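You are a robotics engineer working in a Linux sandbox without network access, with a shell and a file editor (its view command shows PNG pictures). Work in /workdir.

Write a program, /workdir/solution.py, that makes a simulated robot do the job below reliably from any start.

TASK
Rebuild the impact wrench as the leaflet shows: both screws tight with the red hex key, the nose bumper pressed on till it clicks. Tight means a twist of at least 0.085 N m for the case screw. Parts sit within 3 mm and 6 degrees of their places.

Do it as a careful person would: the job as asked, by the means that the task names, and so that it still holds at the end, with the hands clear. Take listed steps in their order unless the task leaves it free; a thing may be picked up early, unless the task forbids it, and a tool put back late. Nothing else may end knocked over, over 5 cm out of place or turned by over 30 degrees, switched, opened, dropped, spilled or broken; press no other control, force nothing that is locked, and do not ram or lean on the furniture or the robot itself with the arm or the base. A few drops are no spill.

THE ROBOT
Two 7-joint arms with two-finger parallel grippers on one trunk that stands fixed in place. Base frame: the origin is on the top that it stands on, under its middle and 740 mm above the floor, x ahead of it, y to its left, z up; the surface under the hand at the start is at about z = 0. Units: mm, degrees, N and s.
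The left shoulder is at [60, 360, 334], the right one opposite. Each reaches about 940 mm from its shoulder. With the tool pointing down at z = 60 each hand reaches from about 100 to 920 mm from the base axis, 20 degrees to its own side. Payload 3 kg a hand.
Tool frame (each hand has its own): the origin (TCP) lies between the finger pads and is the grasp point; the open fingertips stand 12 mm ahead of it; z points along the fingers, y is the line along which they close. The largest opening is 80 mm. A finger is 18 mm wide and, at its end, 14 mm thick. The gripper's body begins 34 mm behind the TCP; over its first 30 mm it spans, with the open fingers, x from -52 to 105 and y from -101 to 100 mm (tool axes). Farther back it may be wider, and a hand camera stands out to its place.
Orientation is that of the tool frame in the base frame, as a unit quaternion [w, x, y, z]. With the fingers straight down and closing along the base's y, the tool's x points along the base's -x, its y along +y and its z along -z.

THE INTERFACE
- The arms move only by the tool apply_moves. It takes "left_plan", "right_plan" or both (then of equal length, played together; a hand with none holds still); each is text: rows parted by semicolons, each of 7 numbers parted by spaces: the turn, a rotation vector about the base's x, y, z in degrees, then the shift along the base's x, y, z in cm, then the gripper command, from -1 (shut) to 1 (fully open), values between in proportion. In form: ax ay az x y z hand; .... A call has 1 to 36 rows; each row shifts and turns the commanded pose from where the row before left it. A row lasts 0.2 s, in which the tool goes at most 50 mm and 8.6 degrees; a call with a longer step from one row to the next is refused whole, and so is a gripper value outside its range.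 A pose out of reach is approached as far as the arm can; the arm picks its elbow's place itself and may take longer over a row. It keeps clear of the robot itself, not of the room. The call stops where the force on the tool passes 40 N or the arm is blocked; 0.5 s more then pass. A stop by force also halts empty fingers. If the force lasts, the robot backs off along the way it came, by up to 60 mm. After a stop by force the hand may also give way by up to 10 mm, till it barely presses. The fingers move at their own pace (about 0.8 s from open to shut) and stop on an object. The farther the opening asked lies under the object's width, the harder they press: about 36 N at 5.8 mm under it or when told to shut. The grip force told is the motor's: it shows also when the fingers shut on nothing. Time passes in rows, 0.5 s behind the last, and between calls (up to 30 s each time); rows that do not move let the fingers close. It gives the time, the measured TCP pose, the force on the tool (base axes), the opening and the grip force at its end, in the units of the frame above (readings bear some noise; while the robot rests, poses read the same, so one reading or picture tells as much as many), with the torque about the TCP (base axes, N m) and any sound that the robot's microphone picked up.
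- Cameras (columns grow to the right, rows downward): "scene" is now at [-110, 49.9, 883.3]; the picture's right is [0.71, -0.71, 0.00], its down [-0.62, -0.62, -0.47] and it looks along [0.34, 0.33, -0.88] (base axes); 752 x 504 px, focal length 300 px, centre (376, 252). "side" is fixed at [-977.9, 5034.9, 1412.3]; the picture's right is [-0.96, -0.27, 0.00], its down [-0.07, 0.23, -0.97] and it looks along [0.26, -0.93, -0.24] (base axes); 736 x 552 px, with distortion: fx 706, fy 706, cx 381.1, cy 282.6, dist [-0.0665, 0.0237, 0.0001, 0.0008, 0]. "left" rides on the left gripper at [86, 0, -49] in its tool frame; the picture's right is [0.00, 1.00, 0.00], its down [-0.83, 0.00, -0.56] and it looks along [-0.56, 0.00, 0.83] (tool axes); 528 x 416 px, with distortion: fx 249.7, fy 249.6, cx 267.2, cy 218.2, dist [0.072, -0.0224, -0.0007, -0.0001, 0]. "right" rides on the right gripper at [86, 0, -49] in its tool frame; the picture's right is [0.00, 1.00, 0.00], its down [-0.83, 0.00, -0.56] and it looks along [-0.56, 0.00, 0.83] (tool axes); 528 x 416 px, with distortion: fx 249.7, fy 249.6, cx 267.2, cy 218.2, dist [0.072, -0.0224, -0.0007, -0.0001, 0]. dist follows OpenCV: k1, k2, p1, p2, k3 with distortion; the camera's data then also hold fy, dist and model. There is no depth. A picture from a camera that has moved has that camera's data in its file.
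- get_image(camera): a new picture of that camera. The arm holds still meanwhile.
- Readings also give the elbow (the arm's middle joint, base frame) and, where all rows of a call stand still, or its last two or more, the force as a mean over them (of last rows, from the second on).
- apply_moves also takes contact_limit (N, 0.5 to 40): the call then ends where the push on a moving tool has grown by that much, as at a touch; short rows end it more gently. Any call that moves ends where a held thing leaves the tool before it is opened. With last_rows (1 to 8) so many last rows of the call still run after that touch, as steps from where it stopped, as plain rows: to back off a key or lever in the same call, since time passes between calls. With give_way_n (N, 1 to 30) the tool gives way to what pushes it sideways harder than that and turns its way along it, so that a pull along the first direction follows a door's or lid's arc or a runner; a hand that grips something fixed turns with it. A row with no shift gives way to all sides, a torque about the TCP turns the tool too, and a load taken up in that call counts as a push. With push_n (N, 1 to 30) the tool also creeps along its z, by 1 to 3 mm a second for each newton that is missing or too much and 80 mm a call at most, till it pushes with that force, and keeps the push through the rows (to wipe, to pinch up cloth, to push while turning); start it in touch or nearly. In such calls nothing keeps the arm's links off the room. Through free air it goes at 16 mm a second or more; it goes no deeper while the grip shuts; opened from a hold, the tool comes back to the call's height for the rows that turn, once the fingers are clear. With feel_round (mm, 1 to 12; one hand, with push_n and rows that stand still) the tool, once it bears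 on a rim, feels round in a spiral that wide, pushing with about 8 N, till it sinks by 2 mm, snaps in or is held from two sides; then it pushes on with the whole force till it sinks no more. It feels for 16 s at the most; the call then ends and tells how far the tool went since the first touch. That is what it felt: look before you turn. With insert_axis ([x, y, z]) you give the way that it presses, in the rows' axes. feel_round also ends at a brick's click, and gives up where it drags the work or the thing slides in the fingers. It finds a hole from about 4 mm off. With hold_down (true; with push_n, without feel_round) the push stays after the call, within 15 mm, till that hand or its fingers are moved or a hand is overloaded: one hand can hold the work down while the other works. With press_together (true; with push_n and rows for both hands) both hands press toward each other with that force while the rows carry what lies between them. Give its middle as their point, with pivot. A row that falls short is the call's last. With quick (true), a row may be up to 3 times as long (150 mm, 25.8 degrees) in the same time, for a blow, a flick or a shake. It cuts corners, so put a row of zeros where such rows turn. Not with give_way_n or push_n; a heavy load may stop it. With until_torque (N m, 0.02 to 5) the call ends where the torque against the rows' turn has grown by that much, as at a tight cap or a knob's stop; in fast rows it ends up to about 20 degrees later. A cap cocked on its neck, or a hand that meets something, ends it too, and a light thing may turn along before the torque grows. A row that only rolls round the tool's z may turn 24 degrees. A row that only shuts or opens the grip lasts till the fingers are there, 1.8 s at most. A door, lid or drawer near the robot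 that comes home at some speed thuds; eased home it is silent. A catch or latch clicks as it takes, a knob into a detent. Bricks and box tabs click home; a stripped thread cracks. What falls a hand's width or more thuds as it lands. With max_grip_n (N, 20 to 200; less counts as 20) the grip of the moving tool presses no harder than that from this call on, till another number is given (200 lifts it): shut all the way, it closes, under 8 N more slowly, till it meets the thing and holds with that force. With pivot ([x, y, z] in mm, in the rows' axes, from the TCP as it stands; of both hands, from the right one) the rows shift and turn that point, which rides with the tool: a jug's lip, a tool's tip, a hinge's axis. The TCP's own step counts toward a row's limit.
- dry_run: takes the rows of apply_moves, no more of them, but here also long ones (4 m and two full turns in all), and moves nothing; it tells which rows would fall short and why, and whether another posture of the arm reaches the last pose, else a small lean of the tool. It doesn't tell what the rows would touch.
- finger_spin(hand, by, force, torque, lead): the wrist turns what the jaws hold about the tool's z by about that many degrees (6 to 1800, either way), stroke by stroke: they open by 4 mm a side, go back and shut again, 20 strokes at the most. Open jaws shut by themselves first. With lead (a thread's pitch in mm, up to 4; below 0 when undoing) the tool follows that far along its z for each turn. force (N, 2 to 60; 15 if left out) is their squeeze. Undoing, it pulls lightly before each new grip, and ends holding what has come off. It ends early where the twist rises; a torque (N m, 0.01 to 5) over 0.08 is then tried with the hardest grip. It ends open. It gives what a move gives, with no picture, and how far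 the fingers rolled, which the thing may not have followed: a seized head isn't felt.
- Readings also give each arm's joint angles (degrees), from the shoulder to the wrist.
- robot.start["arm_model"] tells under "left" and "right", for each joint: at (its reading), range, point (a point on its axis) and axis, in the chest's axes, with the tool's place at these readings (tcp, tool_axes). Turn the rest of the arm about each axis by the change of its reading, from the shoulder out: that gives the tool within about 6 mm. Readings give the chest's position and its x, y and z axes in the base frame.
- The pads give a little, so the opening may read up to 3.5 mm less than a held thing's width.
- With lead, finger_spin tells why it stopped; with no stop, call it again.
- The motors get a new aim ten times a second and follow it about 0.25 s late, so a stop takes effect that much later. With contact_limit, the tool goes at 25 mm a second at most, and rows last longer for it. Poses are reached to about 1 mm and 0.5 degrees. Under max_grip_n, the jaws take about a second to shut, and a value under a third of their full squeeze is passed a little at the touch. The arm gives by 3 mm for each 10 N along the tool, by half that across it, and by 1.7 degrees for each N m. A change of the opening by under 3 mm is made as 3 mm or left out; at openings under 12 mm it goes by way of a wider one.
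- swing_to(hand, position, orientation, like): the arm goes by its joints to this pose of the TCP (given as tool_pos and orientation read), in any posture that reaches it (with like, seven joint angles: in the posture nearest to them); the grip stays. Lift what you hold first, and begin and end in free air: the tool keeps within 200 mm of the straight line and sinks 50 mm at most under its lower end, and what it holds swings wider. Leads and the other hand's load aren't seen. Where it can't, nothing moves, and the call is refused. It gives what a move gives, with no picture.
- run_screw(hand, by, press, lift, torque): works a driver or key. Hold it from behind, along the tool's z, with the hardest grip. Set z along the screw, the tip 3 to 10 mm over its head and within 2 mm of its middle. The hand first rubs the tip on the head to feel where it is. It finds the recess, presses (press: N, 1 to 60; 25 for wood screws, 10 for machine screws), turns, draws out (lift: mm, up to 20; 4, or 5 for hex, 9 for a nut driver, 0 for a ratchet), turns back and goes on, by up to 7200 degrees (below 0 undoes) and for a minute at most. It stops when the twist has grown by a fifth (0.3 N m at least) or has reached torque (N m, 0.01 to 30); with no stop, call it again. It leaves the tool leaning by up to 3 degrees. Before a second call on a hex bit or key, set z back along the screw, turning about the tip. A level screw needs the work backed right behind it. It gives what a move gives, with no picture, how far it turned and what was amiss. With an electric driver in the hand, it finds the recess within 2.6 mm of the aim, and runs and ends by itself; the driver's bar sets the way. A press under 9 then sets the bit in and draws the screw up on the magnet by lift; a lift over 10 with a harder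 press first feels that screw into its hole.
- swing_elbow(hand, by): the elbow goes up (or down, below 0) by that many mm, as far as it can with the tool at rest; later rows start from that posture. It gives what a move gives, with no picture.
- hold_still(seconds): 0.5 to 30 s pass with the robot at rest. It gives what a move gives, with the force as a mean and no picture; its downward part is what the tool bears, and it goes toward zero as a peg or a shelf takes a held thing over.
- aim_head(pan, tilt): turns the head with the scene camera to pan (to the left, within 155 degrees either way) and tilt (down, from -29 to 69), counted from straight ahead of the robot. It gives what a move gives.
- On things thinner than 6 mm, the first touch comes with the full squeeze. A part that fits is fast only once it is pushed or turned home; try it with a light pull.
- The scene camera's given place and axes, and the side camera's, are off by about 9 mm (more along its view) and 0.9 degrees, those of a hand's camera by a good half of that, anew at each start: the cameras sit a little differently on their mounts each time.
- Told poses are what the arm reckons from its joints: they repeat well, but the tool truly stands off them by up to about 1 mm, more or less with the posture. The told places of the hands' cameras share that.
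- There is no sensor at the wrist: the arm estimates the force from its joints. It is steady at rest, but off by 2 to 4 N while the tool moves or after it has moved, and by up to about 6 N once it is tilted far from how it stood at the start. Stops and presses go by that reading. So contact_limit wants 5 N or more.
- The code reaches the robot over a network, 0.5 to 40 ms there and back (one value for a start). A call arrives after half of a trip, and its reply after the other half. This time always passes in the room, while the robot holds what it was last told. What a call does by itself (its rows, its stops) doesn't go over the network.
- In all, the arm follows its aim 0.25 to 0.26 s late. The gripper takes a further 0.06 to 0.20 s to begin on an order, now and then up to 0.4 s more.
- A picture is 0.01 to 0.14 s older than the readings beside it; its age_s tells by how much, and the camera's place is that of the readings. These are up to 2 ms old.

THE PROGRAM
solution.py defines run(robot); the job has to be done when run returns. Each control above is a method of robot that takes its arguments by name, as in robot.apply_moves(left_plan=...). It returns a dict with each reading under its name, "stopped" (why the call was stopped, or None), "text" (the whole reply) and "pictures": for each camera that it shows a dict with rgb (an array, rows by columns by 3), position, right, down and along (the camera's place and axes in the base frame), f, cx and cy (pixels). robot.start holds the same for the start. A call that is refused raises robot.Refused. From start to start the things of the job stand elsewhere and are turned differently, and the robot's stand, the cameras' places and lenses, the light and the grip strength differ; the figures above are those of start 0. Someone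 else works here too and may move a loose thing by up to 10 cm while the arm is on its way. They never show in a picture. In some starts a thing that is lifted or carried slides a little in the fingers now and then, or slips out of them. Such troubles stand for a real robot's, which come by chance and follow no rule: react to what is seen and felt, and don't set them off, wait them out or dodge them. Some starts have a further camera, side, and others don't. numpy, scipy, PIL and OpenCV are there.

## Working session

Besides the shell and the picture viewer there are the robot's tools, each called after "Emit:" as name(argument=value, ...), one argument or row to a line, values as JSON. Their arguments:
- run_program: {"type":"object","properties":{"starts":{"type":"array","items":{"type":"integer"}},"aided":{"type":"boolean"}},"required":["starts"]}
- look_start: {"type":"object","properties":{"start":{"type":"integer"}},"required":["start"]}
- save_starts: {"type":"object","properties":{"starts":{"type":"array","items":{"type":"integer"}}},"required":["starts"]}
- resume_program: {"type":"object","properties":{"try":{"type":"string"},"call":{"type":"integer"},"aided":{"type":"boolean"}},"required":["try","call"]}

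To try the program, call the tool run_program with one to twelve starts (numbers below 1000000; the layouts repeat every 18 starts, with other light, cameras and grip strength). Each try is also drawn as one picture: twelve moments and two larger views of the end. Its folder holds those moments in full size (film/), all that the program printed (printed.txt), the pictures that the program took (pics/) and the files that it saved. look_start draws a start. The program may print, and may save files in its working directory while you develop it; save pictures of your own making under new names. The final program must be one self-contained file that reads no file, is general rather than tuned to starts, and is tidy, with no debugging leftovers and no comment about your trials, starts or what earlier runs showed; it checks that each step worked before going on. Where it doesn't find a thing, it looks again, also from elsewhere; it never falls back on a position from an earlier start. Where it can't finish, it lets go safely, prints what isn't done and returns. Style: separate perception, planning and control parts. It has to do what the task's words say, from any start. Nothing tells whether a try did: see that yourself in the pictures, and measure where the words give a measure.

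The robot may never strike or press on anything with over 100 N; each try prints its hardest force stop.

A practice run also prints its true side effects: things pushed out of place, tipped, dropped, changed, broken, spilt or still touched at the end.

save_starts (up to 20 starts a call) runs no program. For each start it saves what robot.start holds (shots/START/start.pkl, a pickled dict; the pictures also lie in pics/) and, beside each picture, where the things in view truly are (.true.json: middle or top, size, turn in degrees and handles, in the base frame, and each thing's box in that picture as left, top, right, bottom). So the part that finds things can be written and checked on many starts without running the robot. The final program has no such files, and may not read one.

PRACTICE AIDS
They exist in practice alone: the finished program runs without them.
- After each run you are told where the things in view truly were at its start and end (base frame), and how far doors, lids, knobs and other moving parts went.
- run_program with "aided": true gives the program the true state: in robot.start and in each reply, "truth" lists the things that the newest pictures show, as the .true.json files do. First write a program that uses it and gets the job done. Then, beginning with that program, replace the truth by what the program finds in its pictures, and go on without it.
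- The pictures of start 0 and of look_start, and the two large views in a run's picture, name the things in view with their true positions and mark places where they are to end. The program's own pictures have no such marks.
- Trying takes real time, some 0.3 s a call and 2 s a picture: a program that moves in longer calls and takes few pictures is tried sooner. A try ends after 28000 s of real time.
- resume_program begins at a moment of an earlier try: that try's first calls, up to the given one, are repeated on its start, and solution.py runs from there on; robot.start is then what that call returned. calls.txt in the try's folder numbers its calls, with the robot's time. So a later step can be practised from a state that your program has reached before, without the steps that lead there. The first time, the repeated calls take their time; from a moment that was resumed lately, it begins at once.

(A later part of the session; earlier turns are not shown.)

```bash
cd /workdir; cat src/c_vision.py; cat dev/pre.py dev/dims.py dev/mk.sh
```

```text
# =============================================================================
# Perception
# =============================================================================

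class View:
    """One picture, with its lens and the told place of its camera."""

    def __init__(self, picture, tool=None, gap=None):
        self.rgb = np.asarray(picture["rgb"], np.float32)
        axes = np.array([picture["right"], picture["down"], picture["along"]], float).T
        self.told = pose(picture["position"], Rotation.from_matrix(axes).as_rotvec(degrees=True))
        self.camera = self.told
        self.focal = np.array([picture["f"], picture.get("fy", picture["f"])], float)
        self.centre = np.array([picture["cx"], picture["cy"]], float)
        self.dist = np.array(picture.get("dist", np.zeros(5)), float)
        self.tool, self.gap = tool, gap
        self.size = np.array(self.rgb.shape[1::-1])
        slopes = [ndimage.gaussian_filter(self.rgb, (0.8, 0.8, 0), order=order) for order in ((0, 1, 0), (1, 0, 0))]
        self.slopes = np.concatenate(slopes, 2)

    def pixels(self, points):
        """Where points, given in the camera's frame, show in the picture."""
        depth = np.maximum(points[..., 2], 1.0)
        x, y = points[..., 0] / depth, points[..., 1] / depth
        k1, k2, p1, p2, k3 = self.dist
        r2 = np.minimum(x * x + y * y, 2.5)
        swell = 1 + r2 * (k1 + r2 * (k2 + r2 * k3))
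        bent = [x * swell + 2 * p1 * x * y + p2 * (r2 + 2 * x * x), y * swell + p1 * (r2 + 2 * y * y) + 2 * p2 * x * y]
        return np.stack(bent, -1) * self.focal + self.centre

    def project(self, points):
        return self.pixels(moved(inverse(self.camera), points))

    def inside(self, pixels, margin=4):
        return np.all((pixels >= margin) & (pixels < self.size - margin), -1)

    def on_level(self, pixels, z):
        """The points at height z that show at these pixels."""
        lens = np.array([[self.focal[0], 0, self.centre[0]], [0, self.focal[1], self.centre[1]], [0, 0, 1]])
        flat = cv2.undistortPoints(np.array(pixels, float).reshape(-1, 1, 2), lens, self.dist)[:, 0]
        rays = np.c_[flat, np.ones(len(flat))] @ self.camera[:3, :3].T
        eye = self.camera[:3, 3]
        return eye + rays * ((z - eye[2]) / np.minimum(rays[:, 2], -1e-3))[:, None]

    def contrast(self, pixels, normals):
        """How fast the colour changes across edges at these pixels."""
        slopes = sample(self.slopes, pixels)
        return length(slopes[..., :3] * normals[..., :1] + slopes[..., 3:] * normals[..., 1:])


def sample(image, pixels):
    """The picture's values at pixels that need not be whole."""
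    x = np.clip(pixels[..., 0], 0, image.shape[1] - 1.001)
    y = np.clip(pixels[..., 1], 0, image.shape[0] - 1.001)
    i, j = y.astype(int), x.astype(int)
    u, v = (x - j).astype(np.float32), (y - i).astype(np.float32)
    if image.ndim == 3:
        u, v = u[..., None], v[..., None]
    return (image[i, j] * (1 - u) + image[i, j + 1] * u) * (1 - v) + (image[i + 1, j] * (1 - u) + image[i + 1, j + 1] * u) * v


@dataclass
class Sighting:
    """A shape in a view. place(values) is its pose in the camera's frame; screens may hide it."""
    view: View
    shape: Shape
    place: object
    screens: list = field(default_factory=list)

    def edges(self, values):
        """The visible edge points in the shape's frame, with their pixels, normals and edges."""
        place = self.place(values)
        points, tangents, owners = self.shape.edges(inverse(place)[:3, 3])
        ahead = moved(place, points)
        pixels = self.view.pixels(ahead)
        run = self.view.pixels(moved(place, points + 0.1 * tangents)) - pixels
        keep = self.view.inside(pixels) & (ahead[:, 2] > 20)
        keep &= length(run) > 0.03 * self.view.focal[0] / np.maximum(ahead[:, 2], 20)
        for screen, where in self.screens:
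            into = inverse(where) @ self.view.camera
            keep &= ~screen.hides(moved(into, ahead), into[:3, 3])
        normals = run[keep, ::-1] * (1, -1) / length(run[keep])[:, None]
        return points[keep], pixels[keep], normals, owners[keep]


def nearest_edges(view, pixels, normals, reach):
    """For each pixel, how far along its normal the picture has an edge, and a weight for that edge."""
    steps = np.arange(-reach - 1, reach + 1.01, 0.5)
    across = pixels[:, None] + steps[:, None] * normals[:, None]
    aside = normals[:, None, ::-1] * (0.7, -0.7)
    strength = (view.contrast(across + aside, normals[:, None]) + view.contrast(across - aside, normals[:, None])) / 2
    left, middle, right = strength[:, :-2], strength[:, 1:-1], strength[:, 2:]
    merit = np.where((middle >= left) & (middle > right), middle, 0) * np.exp(-(steps[1:-1] / reach) ** 2)
    rows, best = np.arange(len(pixels)), merit.argmax(1)
    a, b, c = left[rows, best], middle[rows, best], right[rows, best]
    offsets = steps[1:-1][best] + 0.25 * (a - c) / np.minimum(a - 2 * b + c, -1e-6)
    found = merit[rows, best] > 0
    return np.where(found, offsets, 0), found * b * b / (b * b + 25)


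@dataclass
class Fit:
    values: np.ndarray
    spread: np.ndarray
    match: float
    count: int


def fit_edges(sightings, start, sigmas, reaches=(4, 3, 2, 1.5, 1.5), prior=None):
    """Adjust the values till the shapes' edges lie on the pictures' edges, within sigmas of the prior."""
    values = np.array(start, float)
    prior = values.copy() if prior is None else np.array(prior, float)
    stiffness = np.diag(1 / np.square(np.array(sigmas, float)))
    for reach in reaches:
        rows, offsets, weights = [], [], []
        for sighting in sightings:
            points, pixels, normals, _ = sighting.edges(values)
            nudged = [sighting.view.pixels(moved(sighting.place(values + 0.01 * unit), points))
                      for unit in np.eye(len(values))]
            rows.append((((np.array(nudged) - pixels) * normals).sum(-1) / 0.01).T)
            offset, weight = nearest_edges(sighting.view, pixels, normals, reach)
            offsets.append(offset)
            weights.append(weight)
        rows, offsets, weights = np.concatenate(rows), np.concatenate(offsets), np.concatenate(weights)
        step = np.zeros(len(values))
        for _ in range(4):
            trust = weights / (1 + ((offsets - rows @ step) / (0.35 * reach)) ** 2) / 2.0
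            normal = rows.T @ (rows * trust[:, None]) + stiffness
            step = np.linalg.solve(normal, rows.T @ (trust * offsets) + stiffness @ (prior - values))
        values += step
    agree = weights * np.exp(-((offsets - rows @ step) / 1.0) ** 2)
    return Fit(values, np.sqrt(np.diag(np.linalg.inv(normal))), float(agree.mean()) if len(agree) else 0.0, len(agree))

for f in ('src/a_head.py','src/b_shapes.py','src/b_parts.py','src/c_vision.py','src/d_plan.py','dev/vis.py','dev/bundle.py'): exec(open('/workdir/'+f).read())
KINDS={k.name:k for k in (GEAR,SPINDLE,SEAT,SPRING,HAMMER,ANVIL,WASHER,CASE,SCREW,KEY,BUMPER)}
exec(open('/workdir/dev/pre.py').read())
MOUNTS=pickle.load(open('/workdir/dev/mounts.pkl','rb'))
def cload(f):
    v=load(f); s=f.split('start')[1][:2]; x=MOUNTS[s+v.d['cam'][0]]; v.mount=MOUNT@pose(x[:3],x[3:]); v.tool=v.told@inverse(MOUNT); v.camera=v.tool@v.mount; v.name=s+' '+v.name[:-4]; return v
def picks(kind,starts=range(29,36)):
    """(views while it stands, its pose) for each pick"""
    short=kind.name.split()[-1]; out=[]
    for s in starts:
        F=sorted(glob.glob('/workdir/runs/024_start%d/*.pkl'%s))
        for i,f in enumerate(F):
            if f.endswith('in_hand_%s.pkl'%short):
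                V=[cload(g) for g in F[i-2:i+4]]; T=min([p for n,p,_ in V[0].d['things'] if n==kind.name],key=lambda p:apart(p,V[2].tool)); out.append((V,T)); break
    return out
def fitdims(kind,make,dims,show=(0,2,4),cell=330,starts=range(29,36),reaches=(4,3,2,2,1.5,1.5,1.2),tilt=False):
    par=dict(dims); obs=[]
    for i,(V,T) in enumerate(picks(kind,starts)):
        k='_%d'%i
        for a,sg in zip('xyzw',(.7,.7,.4,1 if kind.period else .001)): par[k+a]=(0,sg)
        par[k+'X']=(0,.4); par[k+'Y']=(0,.5); par[k+'a']=(0,1 if tilt else .001); par[k+'b']=(0,1 if tilt else .001)
        for j,v in enumerate(V[:3]):
            def fn(p,v=v,k=k,T=T,j=j):
                W=shifted(T,[p[k+a] for a in 'xyz'])@pose(turn=(p[k+'a'],p[k+'b'],p[k+'w']))
                if j==2: W=shifted(W,(p[k+'X'],p[k+'Y'],0))
                return make(p),inverse(v.camera)@W
            obs.append((v,fn,lambda p,v=v:[(fingers_shape(v.gap,.5),inverse(v.mount))]+([(RACK,inverse(v.camera)@v.d['plate']@pose((-60,-310,-70)))] if kind.level==4 else [])))
    p,PX=bundle(obs,par,reaches,show=False); print(kind.name,{k:round(float(p[k]),2) for k in dims}); n=len(obs)//3
    print(' match',np.array([(w*np.exp(-o**2)).mean() for _,_,o,w,_ in PX]).reshape(-1,3).mean(0),'xyz mean/sd',*[f([[p['_%d%s'%(i,a)] for a in 'xyz'] for i in range(n)],0) for f in (np.mean,np.std)])
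    o,w,own=[np.concatenate([x[i] for x in PX]) for i in (2,3,4)]; print(' edges',[(int(e),int((own==e).sum()),round(float((w*np.exp(-o**2))[own==e].mean()),2)) for e in np.unique(own)][:14])
    it=items(obs,PX); return [it[3*i+j] for i in show for j in range(3)]
#!/bin/bash
# mk.sh experiment : aided build
cd /workdir; cat src/a_head.py src/b_shapes.py src/b_parts.py src/c_vision.py src/d_plan.py src/e_ctrl.py dev/stub.py src/f_work.py dev/trace.py dev/$1.py > solution.py; python3 -c "import ast;ast.parse(open('solution.py').read())"
```

```bash
cd /workdir; cat src/d_plan.py
```

```text
# =============================================================================
# Planning
# =============================================================================

def joint_turns(axis, angles):
    """Rotation matrices about y or z, one for each angle."""
    c, s = np.cos(np.radians(angles)), np.sin(np.radians(angles))
    o, i = np.zeros_like(c), np.ones_like(c)
    rows = [c, o, s, o, i, o, -s, o, c] if axis == "y" else [c, -s, o, s, c, o, o, o, i]
    return np.stack(rows, -1).reshape(np.shape(angles) + (3, 3))


class Kinematics:
    """One arm. With all joints at zero it points straight up, its axes along z and y in turn."""

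    AXES = "zyzyzyz"

    def __init__(self, model, chest):
        frame, points, signs = np.eye(4), [], []
        for point, axis, reading, name in zip(model["point"], model["axis"], model["at"], self.AXES):
            points.append(moved(frame, point))
            signs.append(np.sign((frame[:3, :3] @ axis)["xyz".index(name)]))
            undo = pose(point, -reading * np.array(axis) / length(axis)) @ pose(-np.array(point))
            frame = frame @ undo
        self.signs = np.array(signs)
        self.range = np.array(model["range"], float)
        self.shoulder = points[0] + chest
        flat = np.array([1, 0, 1])
        self.upper = (points[3] - points[0]) * flat
        self.fore = (points[5] - points[3]) * flat
        self.wrist = (moved(frame, model["tcp"]) - points[5]) * flat

    def links(self, joints):
        """Orientations and origins of the seven links, for many postures. The last is the tool."""
        angles = np.atleast_2d(joints) * self.signs
        turn, place, links = np.eye(3), np.tile(self.shoulder, (len(angles), 1)), []
        for index, axis in enumerate(self.AXES):
            offset = {3: self.upper, 4: self.fore, 6: self.wrist}.get(index)
            if offset is not None:
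                place = place + turn @ offset
            turn = turn @ joint_turns(axis, angles[:, index])
            links.append((turn, place))
        return links

    def tool(self, joints):
        turn, place = self.links(joints)[6]
        matrix = pose(place[0])
        matrix[:3, :3] = turn[0]
        return matrix

    def margin(self, joints):
        """How far the nearest joint is from its end."""
        return np.minimum(joints - self.range[:, 0], self.range[:, 1] - joints).min(-1)

    def postures(self, tool, step=3.0):
        """The postures that reach a pose, sampled along the range of the last joint."""
        q7 = np.arange(self.range[6, 0] + 1, self.range[6, 1], step) * self.signs[6]
        hand = tool[:3, :3] @ joint_turns("z", -q7)
        back = np.einsum("nji,nj->ni", hand, self.shoulder - (tool[:3, 3] - hand @ self.wrist))
        upper, fore = length(self.upper), length(self.fore)
        straight = np.arctan2(self.upper[0], self.upper[2]) - np.arctan2(self.fore[0], self.fore[2])
        found = []
        with np.errstate(invalid="ignore", divide="ignore"):
            bend = np.arccos((length(back) ** 2 - upper ** 2 - fore ** 2) / (2 * upper * fore))
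            q4 = np.degrees(straight + bend)
            seen = -joint_turns("y", -q4) @ self.upper - self.fore
            spread = np.arccos(seen[:, 2] / np.hypot(back[:, 0], back[:, 2]))
            for side in (1, -1):
                q6 = np.degrees(side * spread - np.arctan2(back[:, 0], back[:, 2]))
                level = np.einsum("nij,nj->ni", joint_turns("y", q6), back)
                q5 = np.degrees(np.arctan2(0, seen[:, 0]) - np.arctan2(level[:, 1], level[:, 0]))
                lower = joint_turns("y", q4) @ joint_turns("z", q5) @ joint_turns("y", q6)
                arm = hand @ lower.transpose(0, 2, 1)
                for lean in (1, -1):
                    q1 = np.degrees(np.arctan2(lean * arm[:, 1, 2], lean * arm[:, 0, 2]))
                    q2 = lean * np.degrees(np.arccos(arm[:, 2, 2]))
                    q3 = np.degrees(np.arctan2(lean * arm[:, 2, 1], -lean * arm[:, 2, 0]))
                    found.append(np.stack([q1, q2, q3, q4, wrapped(q5), wrapped(q6), q7], -1) * self.signs)
            found = np.concatenate(found)
            return found[self.margin(found) > 1]

    def follow(self, joints, tool):
        """The posture that the arm slides into on a straight way to a pose, or None."""
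        joints = np.array(joints, float)
        for _ in range(150):
            links = self.links(joints)
            now = self.tool(joints)
            error = np.r_[tool[:3, 3] - now[:3, 3], 200 * np.radians(turn_between(now, tool))]
            if length(error) < 0.3:
                return joints
            axes = np.array([turn[0][:, "xyz".index(name)] for (turn, _), name in zip(links, self.AXES)])
            axes *= self.signs[:, None]
            arms = now[:3, 3] - np.array([place[0] for _, place in links])
            jacobian = np.r_[np.cross(axes, arms).T, 200 * axes.T]
            error *= min(1, 20 / length(error))
            joints += np.degrees(jacobian.T @ np.linalg.solve(jacobian @ jacobian.T + 25 * np.eye(6), error))
            if self.margin(joints) < 0.5:
                return None
        return None


def along(start, end, radius, count):
    return [(*point, radius) for point in np.linspace(start, end, count)]


# Spheres (x, y, z, radius) that cover the links, in the links' own frames.
LINK_SPHERES = {
    0: along((0, 0, -270), (0, 0, -60), 65, 5) + along((0, -70, 0), (0, 70, 0), 62, 3),
    2: along((0, 0, 110), (0, 0, 240), 62, 3) + along((82, -55, 316), (82, 55, 316), 58, 3),
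    4: along((0, 0, -290), (0, 0, -190), 58, 3) + along((0, -5, 0), (0, 80, 0), 50, 3)
       + along((0, 70, -140), (0, 85, -70), 35, 2),
    5: along((-88, 0, -35), (-88, 0, 60), 48, 3),
    6: along((0, -80, -85), (0, 80, -85), 27, 7) + along((0, -82, -55), (0, 82, -55), 25, 7)
       + along((-33, 0, -62), (88, 0, -55), 22, 5) + along((0, -65, -120), (0, 65, -120), 26, 2)
       + along((0, -40, -12), (0, 40, -12), 24, 3),
}
MOUNT = pose((86, 0, -49.3), (0, -34.23, 0)) @ pose(turn=(0, 0, 90))
FINGERTIP = 12.0
PALM = 34.0


def box_points(low, high, step=7.0):
    """Points on the faces of a box."""
    ticks = [np.linspace(a, b, int(np.ceil((b - a) / step)) + 1) for a, b in zip(low, high)]
    grid = np.stack(np.meshgrid(*ticks), -1).reshape(-1, 3)
    return grid[(np.isclose(grid, low) | np.isclose(grid, high)).any(1)]


def finger_boxes(gap):
    """Boxes (low corner, high corner) round the fingers, in the tool frame."""
    half = gap / 2
    one = [((-9, half, -8), (9, half + 14, FINGERTIP)), ((-10.5, half, -PALM), (10.5, half + 26, -8))]
    return one + [((a[0], -b[1], a[2]), (b[0], -a[1], b[2])) for a, b in one]


HAND_BODY = np.concatenate([box_points((-24, -102, -62), (24, 102, -PALM), 10),
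                            box_points((-53, -20, -62), (-24, 20, -42), 10),
                            box_points((64, -18, -62), (94, 18, -PALM), 10),
                            box_points((94, -18, -70), (108, 18, -50), 10)])


def hand_points(gap):
    return np.concatenate([HAND_BODY] + [box_points(*box) for box in finger_boxes(gap)])


class Room:
    """What stands on the bench, as upright columns with rounded corners."""

    def __init__(self, columns):
        self.columns = np.array(columns, float).reshape(-1, 7)

    def distance(self, points, far=60.0):
        """From each point to the nearest column, or far if none is nearer."""
        flat = points.reshape(-1, 3)
        nearest = np.full(len(flat), float(far))
        low, high = flat.min(0), flat.max(0)
        for x, y, yaw, half_x, half_y, radius, top in self.columns:
            reach = np.hypot(half_x, half_y) + radius + far
            if top + far < low[2] or np.any(low[:2] > (x + reach, y + reach)) or np.any(high[:2] < (x - reach, y - reach)):
                continue
            c, s, _ = heading(yaw)
            dx, dy, over = flat[:, 0] - x, flat[:, 1] - y, flat[:, 2] - top
            u, v = np.abs(c * dx + s * dy) - half_x, np.abs(c * dy - s * dx) - half_y
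            aside = np.hypot(np.maximum(u, 0), np.maximum(v, 0)) + np.minimum(np.maximum(u, v), 0) - radius
            gap = np.hypot(np.maximum(aside, 0), np.maximum(over, 0)) + np.minimum(np.maximum(aside, over), 0)
            nearest = np.minimum(nearest, gap)
        return nearest.reshape(points.shape[:-1])


@dataclass(eq=False)
class Thing:
    kind: Kind
    pose: np.ndarray
    fitted: bool = False


class Bench:
    """What is known of the places of things. Till they are known, the whole bench counts as taken."""

    # Loose things may get moved, so ways through the air keep above the tallest of them.
    COVER = Room([(350, 50, 0, 300, 600, 0, 92)])

    def __init__(self):
        self.plate = self.rack = self.leaflet = None
        self.things = []

    def loose(self, kind=None):
        return [thing for thing in self.things if not thing.fitted and kind in (None, thing.kind)]

    def height_at(self, where):
        """The top of what stands near a place."""
        return max(thing.pose[2, 3] + thing.kind.height for thing in self.things if apart(thing.pose, where) < 50)

    def room(self, *without):
        columns = []
        if self.leaflet is None:
            columns += [(720 + 8.5 * step, 50, 0, 220 - 8.5 * step, 650, 0, 33 * (step + 1)) for step in range(8)]
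        else:
            for step in range(8):
                x, y, _ = moved(self.leaflet, (96.5 + 8.5 * step, 0, 0))
                columns.append((x, y, yaw_of(self.leaflet), 96.5 - 8.5 * step, 210, 0, 33.2 * (step + 1)))
        if self.plate is not None:
            columns += PLATE.columns(self.plate) + JIG.columns(self.plate)
        if self.rack is not None:
            columns += RACK.columns(self.rack)
        for thing in self.things:
            if thing not in without:
                columns += thing.kind.shape.columns(thing.pose)
        return Room(columns)


@dataclass
class Seat:
    """Where a thing belongs. It meets the work when its foot is entry above there, and clears all at top."""
    pose: np.ndarray
    entry: float
    top: float
    period: float = 0       # the turn after which the thing fits again; 0 if it fits at any turn

    @property
    def hovers(self):
        return self.top + 22, self.top + 10

    def view_cost(self, tool):
        return 0.0


class ArmPlanner:
    """Chooses postures and ways for one arm that keep clear of the room and of the robot."""

    MAST = np.array(along((3, 0, 105), (-135, 0, 830), 26, 28) + along((-60, 0, 100), (60, 0, 100), 26, 5)
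                    + [(0, 0, 35, 50)])
    PEDESTALS = Room([(60, y, 0, 0, 0, 91, 141) for y in (360, -360)])
    PARKS = [np.array([turn, -20, -80 - turn, 105, 0, 80, -60.0]) for turn in (40, 10, 70)]

    def __init__(self, kinematics):
        self.kinematics = kinematics
        self.random = np.random.default_rng(0)

    def spheres(self, joints, load=()):
        """Centres, radii and links of the spheres that cover the arm and its load."""
        links = self.kinematics.links(joints)
        centres, radii, owners = [], [], []
        for index, spheres in LINK_SPHERES.items():
            spheres = np.array(spheres + (list(load) if index == 6 else []), float)
            if index < 6:
                spheres[:, 1] *= self.kinematics.signs[0]
            turn, place = links[index]
            centres.append(np.einsum("nij,kj->nki", turn, spheres[:, :3]) + place[:, None])
            radii.append(spheres[:, 3])
            owners.append(np.full(len(spheres), index))
        return np.concatenate(centres, 1), np.concatenate(radii), np.concatenate(owners)

    def body(self, joints):
        """The whole arm as spheres, for the other arm to avoid."""
        centres, radii, _ = self.spheres(joints)
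        return np.c_[centres[0], radii]

    def clearance(self, joints, room, other, load=(), with_hand=True):
        """The smallest gap round the arm in each posture. The robot guards itself, so its gaps count for more."""
        centres, radii, owners = self.spheres(joints, load)
        moving = (owners > 0) & (with_hand | (owners < 6))
        to_room = np.minimum(room.distance(centres[:, moving], 110), centres[:, moving, 2]) - radii[moving]
        outer, inner = owners >= 5, owners == 0
        own = length(centres[:, outer, None] - centres[:, None, inner]) - radii[outer, None] - radii[inner]
        fixed = np.r_[self.MAST, other]
        others = length(centres[:, owners > 0, None] - fixed[:, :3]) - radii[owners > 0, None] - fixed[:, 3]
        pedestals = self.PEDESTALS.distance(centres[:, moving], 110) - radii[moving]
        to_robot = np.minimum.reduce([own.min((1, 2)), others.min((1, 2)), pedestals.min(1)])
        return np.minimum(to_room.min(1), to_robot + 12)

    def awkwardness(self, joints):
        """Zero for an arm that lies in one upright plane with its joints far from their ends."""
        joints = np.atleast_2d(joints)
        swivel = np.abs(joints[:, 2]) + np.abs(joints[:, 4])
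        stretched = np.maximum(0, 60 - joints[:, 3])
        return 0.15 * swivel + 1.5 * np.maximum(0, 12 - self.kinematics.margin(joints)) + 0.6 * stretched

    def posture_for(self, tools, room, other, now):
        """The cost and the posture from which the arm best slides through these poses in turn, or None."""
        options = self.kinematics.postures(tools[0])
        if not len(options):
            return None
        costs = self.awkwardness(options) + 0.05 * np.abs(options - now).max(1)
        order = np.argsort(costs)[:70]
        gaps = self.clearance(options[order], room, other, with_hand=False)
        order = order[np.argsort(costs[order] + np.maximum(0, 40 - gaps))][:np.count_nonzero(gaps > 12)]
        best = None
        for index in order[np.unique(np.geomspace(1, len(order), 5).astype(int)) - 1] if len(order) else []:
            if best and costs[index] > best[0] - 3:
                break
            way = [options[index]]
            for tool in tools[1:]:
                way.append(self.kinematics.follow(way[-1], tool))
                if way[-1] is None:
                    break
            else:
                gap = self.clearance(np.array(way), room, other, with_hand=False).min()
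                strain = self.awkwardness(np.array(way))
                cost = costs[index] + strain.max() - strain[0] + max(0, 40 - gap)
                if gap > 12 and (best is None or cost < best[0]):
                    best = (cost, way[0])
        return best

    def way(self, start, end, rooms, other, load=(), attempts=300):
        """Postures to go through, joint by joint in straight lines, from one posture to another, or None."""
        ends = [self.clearance(np.array([start, end]), room, other, load) for room in rooms]

        def free(*stops):
            steps = np.concatenate([np.linspace(a, b, int(np.abs(b - a).max() / 2) + 2) for a, b in zip(stops, stops[1:])])
            for room, gaps in zip(rooms, ends):
                needed = np.full(len(steps), 25.0)
                for posture, gap in zip((start, end), gaps):
                    needed = np.minimum(needed, gap - 3 + 0.4 * np.abs(steps - posture).max(1))
                if any(np.any(self.clearance(steps[some], room, other, load) < needed[some])
                       for some in (slice(0, None, 6), slice(None))):
                    return False
            return True

        if free(start, end):
            return [end]
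        lifted = [[self.kinematics.follow(posture, raised(self.kinematics.tool(posture), by)) for by in (50, 110, 180)]
                  for posture in (start, end)]
        for first, second in zip(*lifted):
            for stops in ([first], [second], [first, second]):
                if all(stop is not None for stop in stops) and free(start, *stops, end):
                    return stops + [end]
        low, high = self.kinematics.range.T + np.array([[8], [-8]])
        for attempt in range(attempts):
            shares = (0.5,) if attempt % 2 else (0.25, 0.75)
            stops = [np.clip(start + share * (end - start) + self.random.normal(0, 8 + attempt / 8, 7), low, high)
                     for share in shares]
            if self.clearance(np.array(stops), rooms[-1], other, load).min() > 25 and free(start, *stops, end):
                return stops + [end]
        return None


OTHER = {"left": "right", "right": "left"}
LEANS = (8, 14, 20, 27, 35, -8, -16, -24, -34, -45)


def grip_pose(kind, turn, lean=0.0, slide=0.0):
    """The tool's pose in the frame of a thing that it holds.

    The fingers lean away from the camera by lean, and the thing lies slide off their middle, away from the camera.
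    """
    cos, sin, _ = heading(lean)
    rise = kind.floor + FINGERTIP * cos + 9 * abs(sin)
    touch = (kind.floor + min(kind.height, kind.floor + 18)) / 2
    back = (rise - touch) * sin / cos + slide
    return pointing_down((0, 0, rise) - back * heading(turn), turn) @ pose(turn=(0, -lean, 0))


def backed_off(tool, by):
    return tool @ pose((0, 0, -by))


def load_of(kind, grip):
    """Spheres in the tool frame that cover a held thing."""
    radius = min(kind.reach, 32) + 4
    heights = np.linspace(min(radius - 4, kind.height / 2), max(kind.height - radius, kind.height / 2), 4)
    centres = [(x, 0, z) for z in heights for x in {0, kind.reach + 4 - radius, radius - 4 - kind.reach}]
    return [(*centre, radius) for centre in moved(inverse(grip), centres)]


@dataclass
class Reach:
    """How an arm gets to a pose: it swings to joints, where the tool is at hover, while the other arm is parked."""
    side: str
    tool: np.ndarray
    hover: np.ndarray
    joints: np.ndarray
    park: np.ndarray
    cost: float


class Planner:
    """Chooses the hand, the grip and the posture for taking and for placing things."""

    def __init__(self, hands, bench):
        self.hands, self.bench = hands, bench

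    def hand_cost(self, tools, gap, room, least):
        """A cost for how near the hand comes to anything, or None if it comes nearer than least."""
        points = np.array([moved(tool, hand_points(gap)) for tool in tools])
        near = room.distance(points).min()
        if near < least or points[..., 2].min() < 0.5 or ArmPlanner.PEDESTALS.distance(points).min() < 11:
            return None
        return 2.5 * max(0, 20 - near)

    def reach(self, side, tool, hovers, room):
        """The best way for one arm to a pose, from the first of the hovering poses that serves, or None."""
        hand, idle = self.hands[side], self.hands[OTHER[side]]
        parks = sorted(ArmPlanner.PARKS, key=lambda park: np.abs(park - idle.joints).max())
        near_idle = length(tool[:2, 3] - idle.kinematics.shoulder[:2]) < 300
        best = None
        for lower, hover in enumerate(hovers):
            for other, park in enumerate(parks if near_idle else parks[:1]):
                extra = 8 * lower + 4 * bool(other) + 10 * (np.abs(park - idle.joints).max() > 40)
                if best and best.cost < extra + 5:
                    continue
                found = hand.planner.posture_for([hover, tool], room, idle.planner.body(park), hand.joints)
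                if found and (best is None or found[0] + extra < best.cost):
                    best = Reach(side, tool, hover, found[1], park, found[0] + extra)
            if best:
                break
        return best

    @staticmethod
    def cheapest(options, solve, failed, best=None):
        """Solve (cost, side, tool) options, cheap ones first, passing over those like the ones that failed."""
        for cost, side, tool in sorted(options, key=lambda option: option[0]):
            if best and best.cost < cost + 8:
                break
            if any(side == bad.side and apart(tool, bad.tool) < 8 and length(turn_between(tool, bad.tool)) < 9
                   for bad in failed):
                continue
            found = solve(side, tool)
            if found:
                found.cost += cost
                best = found if best is None or found.cost < best.cost else best
        return best

    def grips(self, thing, room, lean):
        """The (cost, side, tool) options in which a hand fits round a thing."""
        kind, options = thing.kind, []
        styles = [(tilt, max(kind.slide, 3 * (tilt > 0))) for tilt in LEANS] if lean else [(0, kind.slide), (0, 4)]
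        for tilt, slide in dict.fromkeys(styles):
            for turn in kind.turns or range(0, 360, 10 if lean else 15):
                tool = thing.pose @ grip_pose(kind, turn, tilt, slide)
                cost = self.hand_cost([tool, backed_off(tool, 35)], kind.opening, room, 3)
                if cost is not None:
                    cost += abs(tilt) + 20 * (lean or slide != kind.slide)
                    options += [(cost + self.bias(side, tool), side, tool) for side in self.hands]
        return options

    def taking(self, thing, seat=None, failed=(), without=()):
        """How to take a thing so that it can be put at its seat, if it has one, or None."""
        room = self.bench.room(thing, *without)

        def solve(side, tool):
            found = self.reach(side, tool, [backed_off(tool, by) for by in thing.kind.hovers], room)
            if found and seat:
                then = self.placing(side, thing, inverse(thing.pose) @ tool, seat, first=True)
                if then is None:
                    return None
                found.cost += then.cost / 2
            return found

        best = self.cheapest(self.grips(thing, room, False), solve, failed)
        if (best is None or best.cost > 70) and thing.kind not in (WASHER, KEY):
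            best = self.cheapest(self.grips(thing, room, True), solve, failed, best)
        return best

    def blocker(self, thing, failed):
        """A loose neighbour that can be taken, and without which the thing can be taken too, or None."""
        neighbours = [other for other in self.bench.loose() if other is not thing and not other.kind.level]
        for other in sorted(neighbours, key=lambda other: apart(other.pose, thing.pose)):
            if apart(other.pose, thing.pose) < 200 and self.taking(thing, None, failed, [other]) and self.taking(other):
                return other
        return None

    def free_places(self, side, thing):
        """Seats on the bare bench with room all round, the handiest first."""
        x, y = np.meshgrid(np.arange(200, 501, 30), np.arange(-450, 551, 30))
        spots = np.c_[x.ravel(), y.ravel(), np.ones(x.size)]
        space = np.minimum(self.bench.room(thing).distance(spots, 200), ArmPlanner.PEDESTALS.distance(spots, 200) - 30)
        costs = [self.bias(side, pose(spot)) + 0.01 * length(spot[:2] - self.bench.plate[:2, 3]) + max(0, 130 - gap)
                 for spot, gap in zip(spots, space)]
        return [Seat(pose((*spots[index, :2], 0)), 6, 100) for index in np.argsort(costs)[:6]]

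    def looking(self, side, point, distance, slant=0.0, bearings=range(0, 360, 30), failed=()):
        """How to have a hand's camera look at a point from a distance, slant off the vertical, or None."""
        room, options = self.bench.room(self.hands[side].held), []
        for bearing in bearings:
            camera = pointing_down(point, bearing) @ pose(turn=(0, -slant, 0)) @ pose((0, 0, -distance), (0, 0, 90))
            tool = camera @ inverse(MOUNT)
            if room.distance(moved(tool, hand_points(80))).min() > 35:
                options.append((0, side, tool))

        def solve(_, tool):
            found = self.reach(side, tool, [tool], room)
            if found and self.hands[side].planner.clearance(found.joints, room, self.idle_body(found)) > 25:
                return found
            return None

        return self.cheapest(options, solve, failed)

    def idle_body(self, reach):
        return self.hands[OTHER[reach.side]].planner.body(reach.park)

    def bias(self, side, tool):
        """A small cost for poses that are not at a handy distance from the shoulder."""
        distance = length(tool[:2, 3] - self.hands[side].kinematics.shoulder[:2])
        return 0.1 * max(0, 330 - distance, distance - 650)

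    def placing(self, side, thing, grip, seat, failed=(), first=False):
        """How to bring a held thing to its seat, or None."""
        room = self.bench.room(thing)
        yaws = np.arange(0, 360, seat.period) if seat.period else np.arange(0, 360, 30) - yaw_of(grip)
        options = []
        for yaw in yaws:
            tool = seat.pose @ standing((0, 0, 0), yaw) @ grip
            cost = self.hand_cost([tool], thing.kind.release, room, 0.3 if first else -2)
            if cost is not None:
                options.append((cost + seat.view_cost(tool), side, tool))

        def solve(_, tool):
            return self.reach(side, tool, [raised(tool, by) for by in seat.hovers], room)

        if first:
            for cost, _, tool in sorted(options, key=lambda option: option[0]):
                found = solve(side, tool)
                if found:
                    found.cost += cost
                    return found
            return None
        return self.cheapest(options, solve, failed)
```

```bash
cd /workdir; cat src/e_ctrl.py src/f_work.py dev/e15.py
```

```text
# =============================================================================
# Control
# =============================================================================

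class Link:
    """The robot, with its newest readings."""

    def __init__(self, robot):
        self.robot = robot
        self.readings = dict(robot.start)

    def call(self, name, **arguments):
        reply = getattr(self.robot, name)(**arguments)
        self.readings.update(reply)
        return reply


class Hand:
    """The moves of one arm and its gripper."""

    def __init__(self, link, side):
        self.link, self.side = link, side
        self.kinematics = Kinematics(link.readings["arm_model"][side], link.readings["chest position"])
        self.planner = ArmPlanner(self.kinematics)
        self.opening = self.gap
        self.held = self.grip = None

    def reading(self, name):
        return np.array(self.link.readings[f"{self.side}_{name}"], float)

    @property
    def pose(self):
        w, x, y, z = self.reading("orientation")
        return pose(self.reading("tool_pos"), Rotation.from_quat([x, y, z, w]).as_rotvec(degrees=True))

    @property
    def joints(self):
        return self.reading("joint angles")

    @property
    def gap(self):
        return float(self.reading("finger_gap"))

    @property
    def force(self):
        return self.reading("contact_force")

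    def call(self, name, **arguments):
        """Make a move, and make sure afterwards that what was held is still there."""
        reply = self.link.call(name, **arguments)
        if self.held and (self.gap < self.held.kind.width - 5 or "left the tool" in (reply["stopped"] or "")):
            thing, self.held = self.held, None
            thing.pose = self.pose @ inverse(self.grip)
            raise Slip(self, thing)
        return reply

    def plan(self, rows):
        """The argument that plays rows of (turn, shift) with the present grip."""
        grip = np.clip(self.opening / 40 - 1, -1, 1)
        text = "; ".join(" ".join(f"{value:.4f}" for value in (*row[:3], *row[3:] / 10, grip)) for row in rows)
        return {f"{self.side}_plan": text}

    def play(self, rows, **options):
        rows = np.array(rows, float).reshape(-1, 6)
        for first in range(0, len(rows), 36):
            reply = self.call("apply_moves", **self.plan(rows[first:first + 36]), **options)
            if reply["stopped"]:
                break
        return reply

    def rows_through(self, targets, step):
        rows, start = [], self.pose
        for target in targets:
            way = np.r_[turn_between(start, target), target[:3, 3] - start[:3, 3]]
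            count = int(max(1, np.ceil(length(way[:3]) / 8), np.ceil(length(way[3:]) / step)))
            rows += [way / count] * count
            start = target
        return rows

    def glide(self, *targets, step=20.0, **options):
        """Move in straight lines through poses, step mm a row."""
        return self.play(self.rows_through(targets, step), **options)

    def settle(self, target):
        """Take out the error that is left at the end of a move, if it is more than the arm's usual one."""
        for _ in range(2):
            if length(self.pose[:3, 3] - target[:3, 3]) > 0.8 or length(turn_between(self.pose, target)) > 0.6:
                self.glide(target)

    def can_glide(self, *targets):
        reply = self.link.call("dry_run", **self.plan(self.rows_through(targets, 40)[:36]))
        return "would fall short" not in reply["text"]

    def swing(self, joints, tool=None):
        """Go to a posture joint by joint, in pieces that keep near a straight line."""
        start, end = self.pose, self.kinematics.tool(joints) if tool is None else tool
        half = (self.joints + joints) / 2
        middle, small = self.kinematics.tool(half)[:3, 3], np.abs(joints - self.joints).max() < 20
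        if small or (length(middle - (start + end)[:3, 3] / 2) < 130 and middle[2] > min(start[2, 3], end[2, 3]) - 30):
            x, y, z, w = Rotation.from_matrix(end[:3, :3]).as_quat()
            try:
                reply = self.call("swing_to", hand=self.side, position=end[:3, 3].tolist(),
                                  orientation=[float(v) for v in (w, x, y, z)], like=[float(q) for q in joints])
                if reply["stopped"]:
                    raise Trouble(f"the {self.side} arm was stopped: {reply['stopped']}")
                return
            except self.link.robot.Refused as refusal:
                if small:
                    raise Trouble(f"the {self.side} arm cannot go that way: {refusal}") from refusal
        self.swing(half)
        self.swing(joints, tool)

    def set_fingers(self, opening, **options):
        self.opening = opening
        return self.play(np.zeros((2, 6)), **options)



class Worker:
    """Takes things, carries them and puts them in their seats."""

    def __init__(self, robot):
        self.link = Link(robot)
        self.hands = {side: Hand(self.link, side) for side in OTHER}
        self.bench = Bench()
        self.planner = Planner(self.hands, self.bench)
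        self.eyes = Eyes(self.link, self.bench)

    def travel(self, hand, joints, tool=None):
        other = self.hands[OTHER[hand.side]]
        load = load_of(hand.held.kind, hand.grip) if hand.held else ()
        room, body = self.bench.room(hand.held), other.planner.body(other.joints)
        way = (hand.planner.way(hand.joints, joints, [Bench.COVER, room], body, load, 120)
               or hand.planner.way(hand.joints, joints, [room], body, load))
        if way is None:
            raise Trouble(f"the {hand.side} arm has no free way")
        for stop in way[:-1]:
            hand.swing(stop)
        hand.swing(way[-1], tool)

    def park(self, hand, joints=ArmPlanner.PARKS[0]):
        if np.abs(hand.joints - joints).max() > 10:
            self.travel(hand, joints)

    def go(self, reach):
        self.park(self.hands[OTHER[reach.side]], reach.park)
        self.travel(self.hands[reach.side], reach.joints, reach.hover)

    def rise(self, hand, height):
        """Go straight up till the fingers, or what they hold, are at that height, or as far as the arm can."""
        lowest = (hand.pose @ inverse(hand.grip))[2, 3] if hand.held else hand.pose[2, 3] - FINGERTIP
        for share in (1, 0.7, 0.4):
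            target = raised(hand.pose, share * (height - lowest))
            if height > lowest + 5 and hand.can_glide(target):
                return hand.glide(target)

    def grasp(self, thing, reach):
        """Try one grip. Whether the thing is now held; it is not if it was not where it was thought to be."""
        hand, kind, planned = self.hands[reach.side], thing.kind, thing.pose
        grip = inverse(planned) @ reach.tool
        self.go(reach)
        hand.set_fingers(kind.opening)
        for close in (False, True):
            if close:
                hand.glide(backed_off(thing.pose @ grip, kind.close_look))
            self.eyes.find(hand, thing)
            tool = thing.pose @ grip
            room = self.bench.room(thing)
            if (apart(thing.pose, planned) > 12 or abs(wrapped(yaw_of(thing.pose) - yaw_of(planned))) > 15
                    or self.planner.hand_cost([tool, backed_off(tool, 35)], kind.opening, room, 1.5) is None):
                self.rise(hand, 120)
                return False
        if not hand.can_glide(tool):
            self.rise(hand, 120)
            raise Trouble("the grip is out of reach")
        if not hand.glide(tool, step=5, contact_limit=8)["stopped"]:
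            hand.settle(tool)
            hand.set_fingers(0)
            if -4.5 < hand.gap - kind.width < 2:
                hand.held, hand.grip = thing, inverse(thing.pose) @ hand.pose
                self.eyes.in_hand(hand)
                hand.glide(raised(hand.pose, kind.lift), step=10)
                self.rise(hand, 120)
                return True
            hand.set_fingers(kind.opening)
        hand.glide(backed_off(tool, kind.close_look))
        self.rise(hand, 120)
        raise Trouble(f"the fingers did not get round the {kind.name}")

    def take(self, thing, seat=None):
        """Take a thing, if need be after getting it, or what is in the way, to a free place. Gives the hand."""
        failed = []
        for _ in range(10):
            reach = self.planner.taking(thing, seat, failed)
            if reach is None:
                self.make_room(thing, failed, fetch=seat is not None)
                continue
            try:
                if self.grasp(thing, reach):
                    return self.hands[reach.side]
            except Trouble:
                failed.append(reach)
        raise Trouble(f"could not take the {thing.kind.name}")

    def make_room(self, thing, failed, fetch):
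        if not (fetch and not thing.kind.level and self.planner.taking(thing, None, failed)):
            thing = self.planner.blocker(thing, failed)
        if thing is None:
            raise Trouble("there is no room for the hand")
        self.set_down(self.take(thing))

    def set_down(self, hand):
        for seat in self.planner.free_places(hand.side, hand.held):
            if self.planner.placing(hand.side, hand.held, hand.grip, seat, first=True):
                return self.let_go(hand, self.insert(hand, seat))
        raise Trouble(f"there is no free place for the {hand.held.kind.name}")

    def bring(self, hand, seat):
        """Carry the held thing to above its seat. Gives the pose that it is to have there."""
        failed = []
        for _ in range(5):
            reach = self.planner.placing(hand.side, hand.held, hand.grip, seat, failed)
            if reach is None:
                break
            try:
                self.go(reach)
                if hand.can_glide(reach.tool):
                    return reach.tool @ inverse(hand.grip)
            except Trouble:
                pass
            failed.append(reach)
        raise Trouble(f"could not bring the {hand.held.kind.name} to its place")

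    def line_up(self, hand, goal, height):
        """Hold the thing that high above its goal, going by what the camera sees. Gives the tool's pose at the goal."""
        target = self.eyes.aim(hand, goal)
        hand.glide(raised(target, height + 2), step=10)
        target = self.eyes.aim(hand, goal)
        hand.settle(raised(target, height))
        return target

    def insert(self, hand, seat):
        """Lower the held thing into its seat. Gives its pose there."""
        goal = self.bring(hand, seat)
        for _ in range(3):
            target = self.line_up(hand, goal, seat.entry + 3)
            hand.glide(raised(target, -3), step=1.5, contact_limit=6)
            if hand.pose[2, 3] - target[2, 3] > 2:
                hand.play(np.zeros((3, 6)), push_n=10, feel_round=3, insert_axis=[0, 0, -1])
            if hand.pose[2, 3] - target[2, 3] < 2:
                return goal
            hand.glide(raised(target, seat.top + 10), step=10)
        raise Trouble(f"the {hand.held.kind.name} does not go in")

    def let_go(self, hand, where):
        thing = hand.held
        thing.pose, hand.held = where, None
        hand.set_fingers(thing.kind.release)
        hand.glide(raised(hand.pose, 15), step=8)
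        self.rise(hand, max(125, self.bench.height_at(where) + 25))
        self.eyes.find(hand, thing)

    def fit(self, kind, seat):
        thing = min(self.bench.loose(kind), key=lambda thing: apart(thing.pose, seat.pose))
        hand = self.take(thing, seat)
        self.let_go(hand, self.insert(hand, seat))
        thing.fitted = True
VIEWS=[('left',400,400),('left',390,100),('left',190,-60),('left',270,-330),('right',400,-280),('right',380,-20),('right',180,150),('right',280,400)]
def run(robot):
    w=Worker(robot); w.eyes.absorb(robot.start['truth']); known=w.bench; w.bench=w.planner.bench=Bench()
    STATE['extra']=lambda:dict(things=[(t.kind.name,t.pose.copy(),t.fitted) for t in known.things],held={s:(h.held.kind.name,h.grip.copy()) for s,h in w.hands.items() if h.held},plate=known.plate)
    for side,x,y in VIEWS:
        r=w.planner.looking(side,(x,y,0),340)
        w.go(r); STATE['tag']='survey'; w.eyes.shot(side)
    w.bench=w.planner.bench=known; log([brief(t) for t in w.bench.things])
    try: job(w)
    except Trouble as e:
        print('TROUBLE',e); STATE['tag']='end'
        for s in w.hands: w.eyes.shot(s)
        w.eyes.shot('scene')
def retry(w,f,*a):
    for i in range(4):
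        try: return f(*a)
        except Slip as s:
            h,t=s.hand,s.thing; at=t.pose.copy(); STATE['tag']='drop'; w.eyes.shot(h.side); w.rise(h,130); h.set_fingers(80)
            w.go(w.planner.looking(h.side,(*at[:2,3],0),340)); STATE['tag']='drop'; x=w.eyes.near(w.eyes.shot(h.side),t.kind,at[:3,3])
            print('SLIP t=%.0f'%STATE['t'],t.kind.name,brief(at),'->',x and (x['centre'],x['tilt']))
            if not x or x['tilt']>5 or x['foot_top_z'][0]>t.kind.level+1: raise Trouble('tipped')
def screws(w,S):
    key=w.bench.loose(KEY)[0]; h=None
    for k,seat in S[10:12]:
        head=Seat(raised(seat.pose,72),0,39)
        if h and not w.planner.placing(h.side,key,h.grip,head,first=True):
            w.let_go(h,w.insert(h,Seat(home,42,75,360))); h=None
        if h is None:
            h=w.take(key,head); home=key.pose
        goal=w.bring(h,head)
        for i in range(6):
            w.line_up(h,goal,4)
            r=h.call('run_screw',hand=h.side,by=4000,press=10,lift=5,torque=0.13)
            w.eyes.shot(h.side,key); log([(t['foot_top_z'],t['yaw'],t['tilt']) for t in w.link.readings['truth'] if 'screw' in t['name'] or 'key' in t['name']])
            h.glide(raised(h.pose,12),step=4)
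            if r['stopped']: break
        w.rise(h,200)
    w.let_go(h,w.insert(h,Seat(home,42,75,360)))
def bumper(w,k,seat):
    t=w.bench.loose(k)[0]; h=w.take(t,seat); goal=w.bring(h,seat); T=w.line_up(h,goal,seat.entry+3)
    h.glide(raised(T,-3),step=1.5,contact_limit=6)
    for f in (16,22,28):
        r=h.play(np.zeros((8,6)),push_n=f)
        if r.get('heard'): break
    print('bumper',f,r.get('heard'))
    w.let_go(h,goal)
def job(w):
    S=seats_of(w.bench.plate)
    for k,seat in S[:12]: retry(w,w.fit,k,seat)
    retry(w,screws,w,S); retry(w,bumper,w,*S[12])
    for h in w.hands.values(): w.park(h)
```

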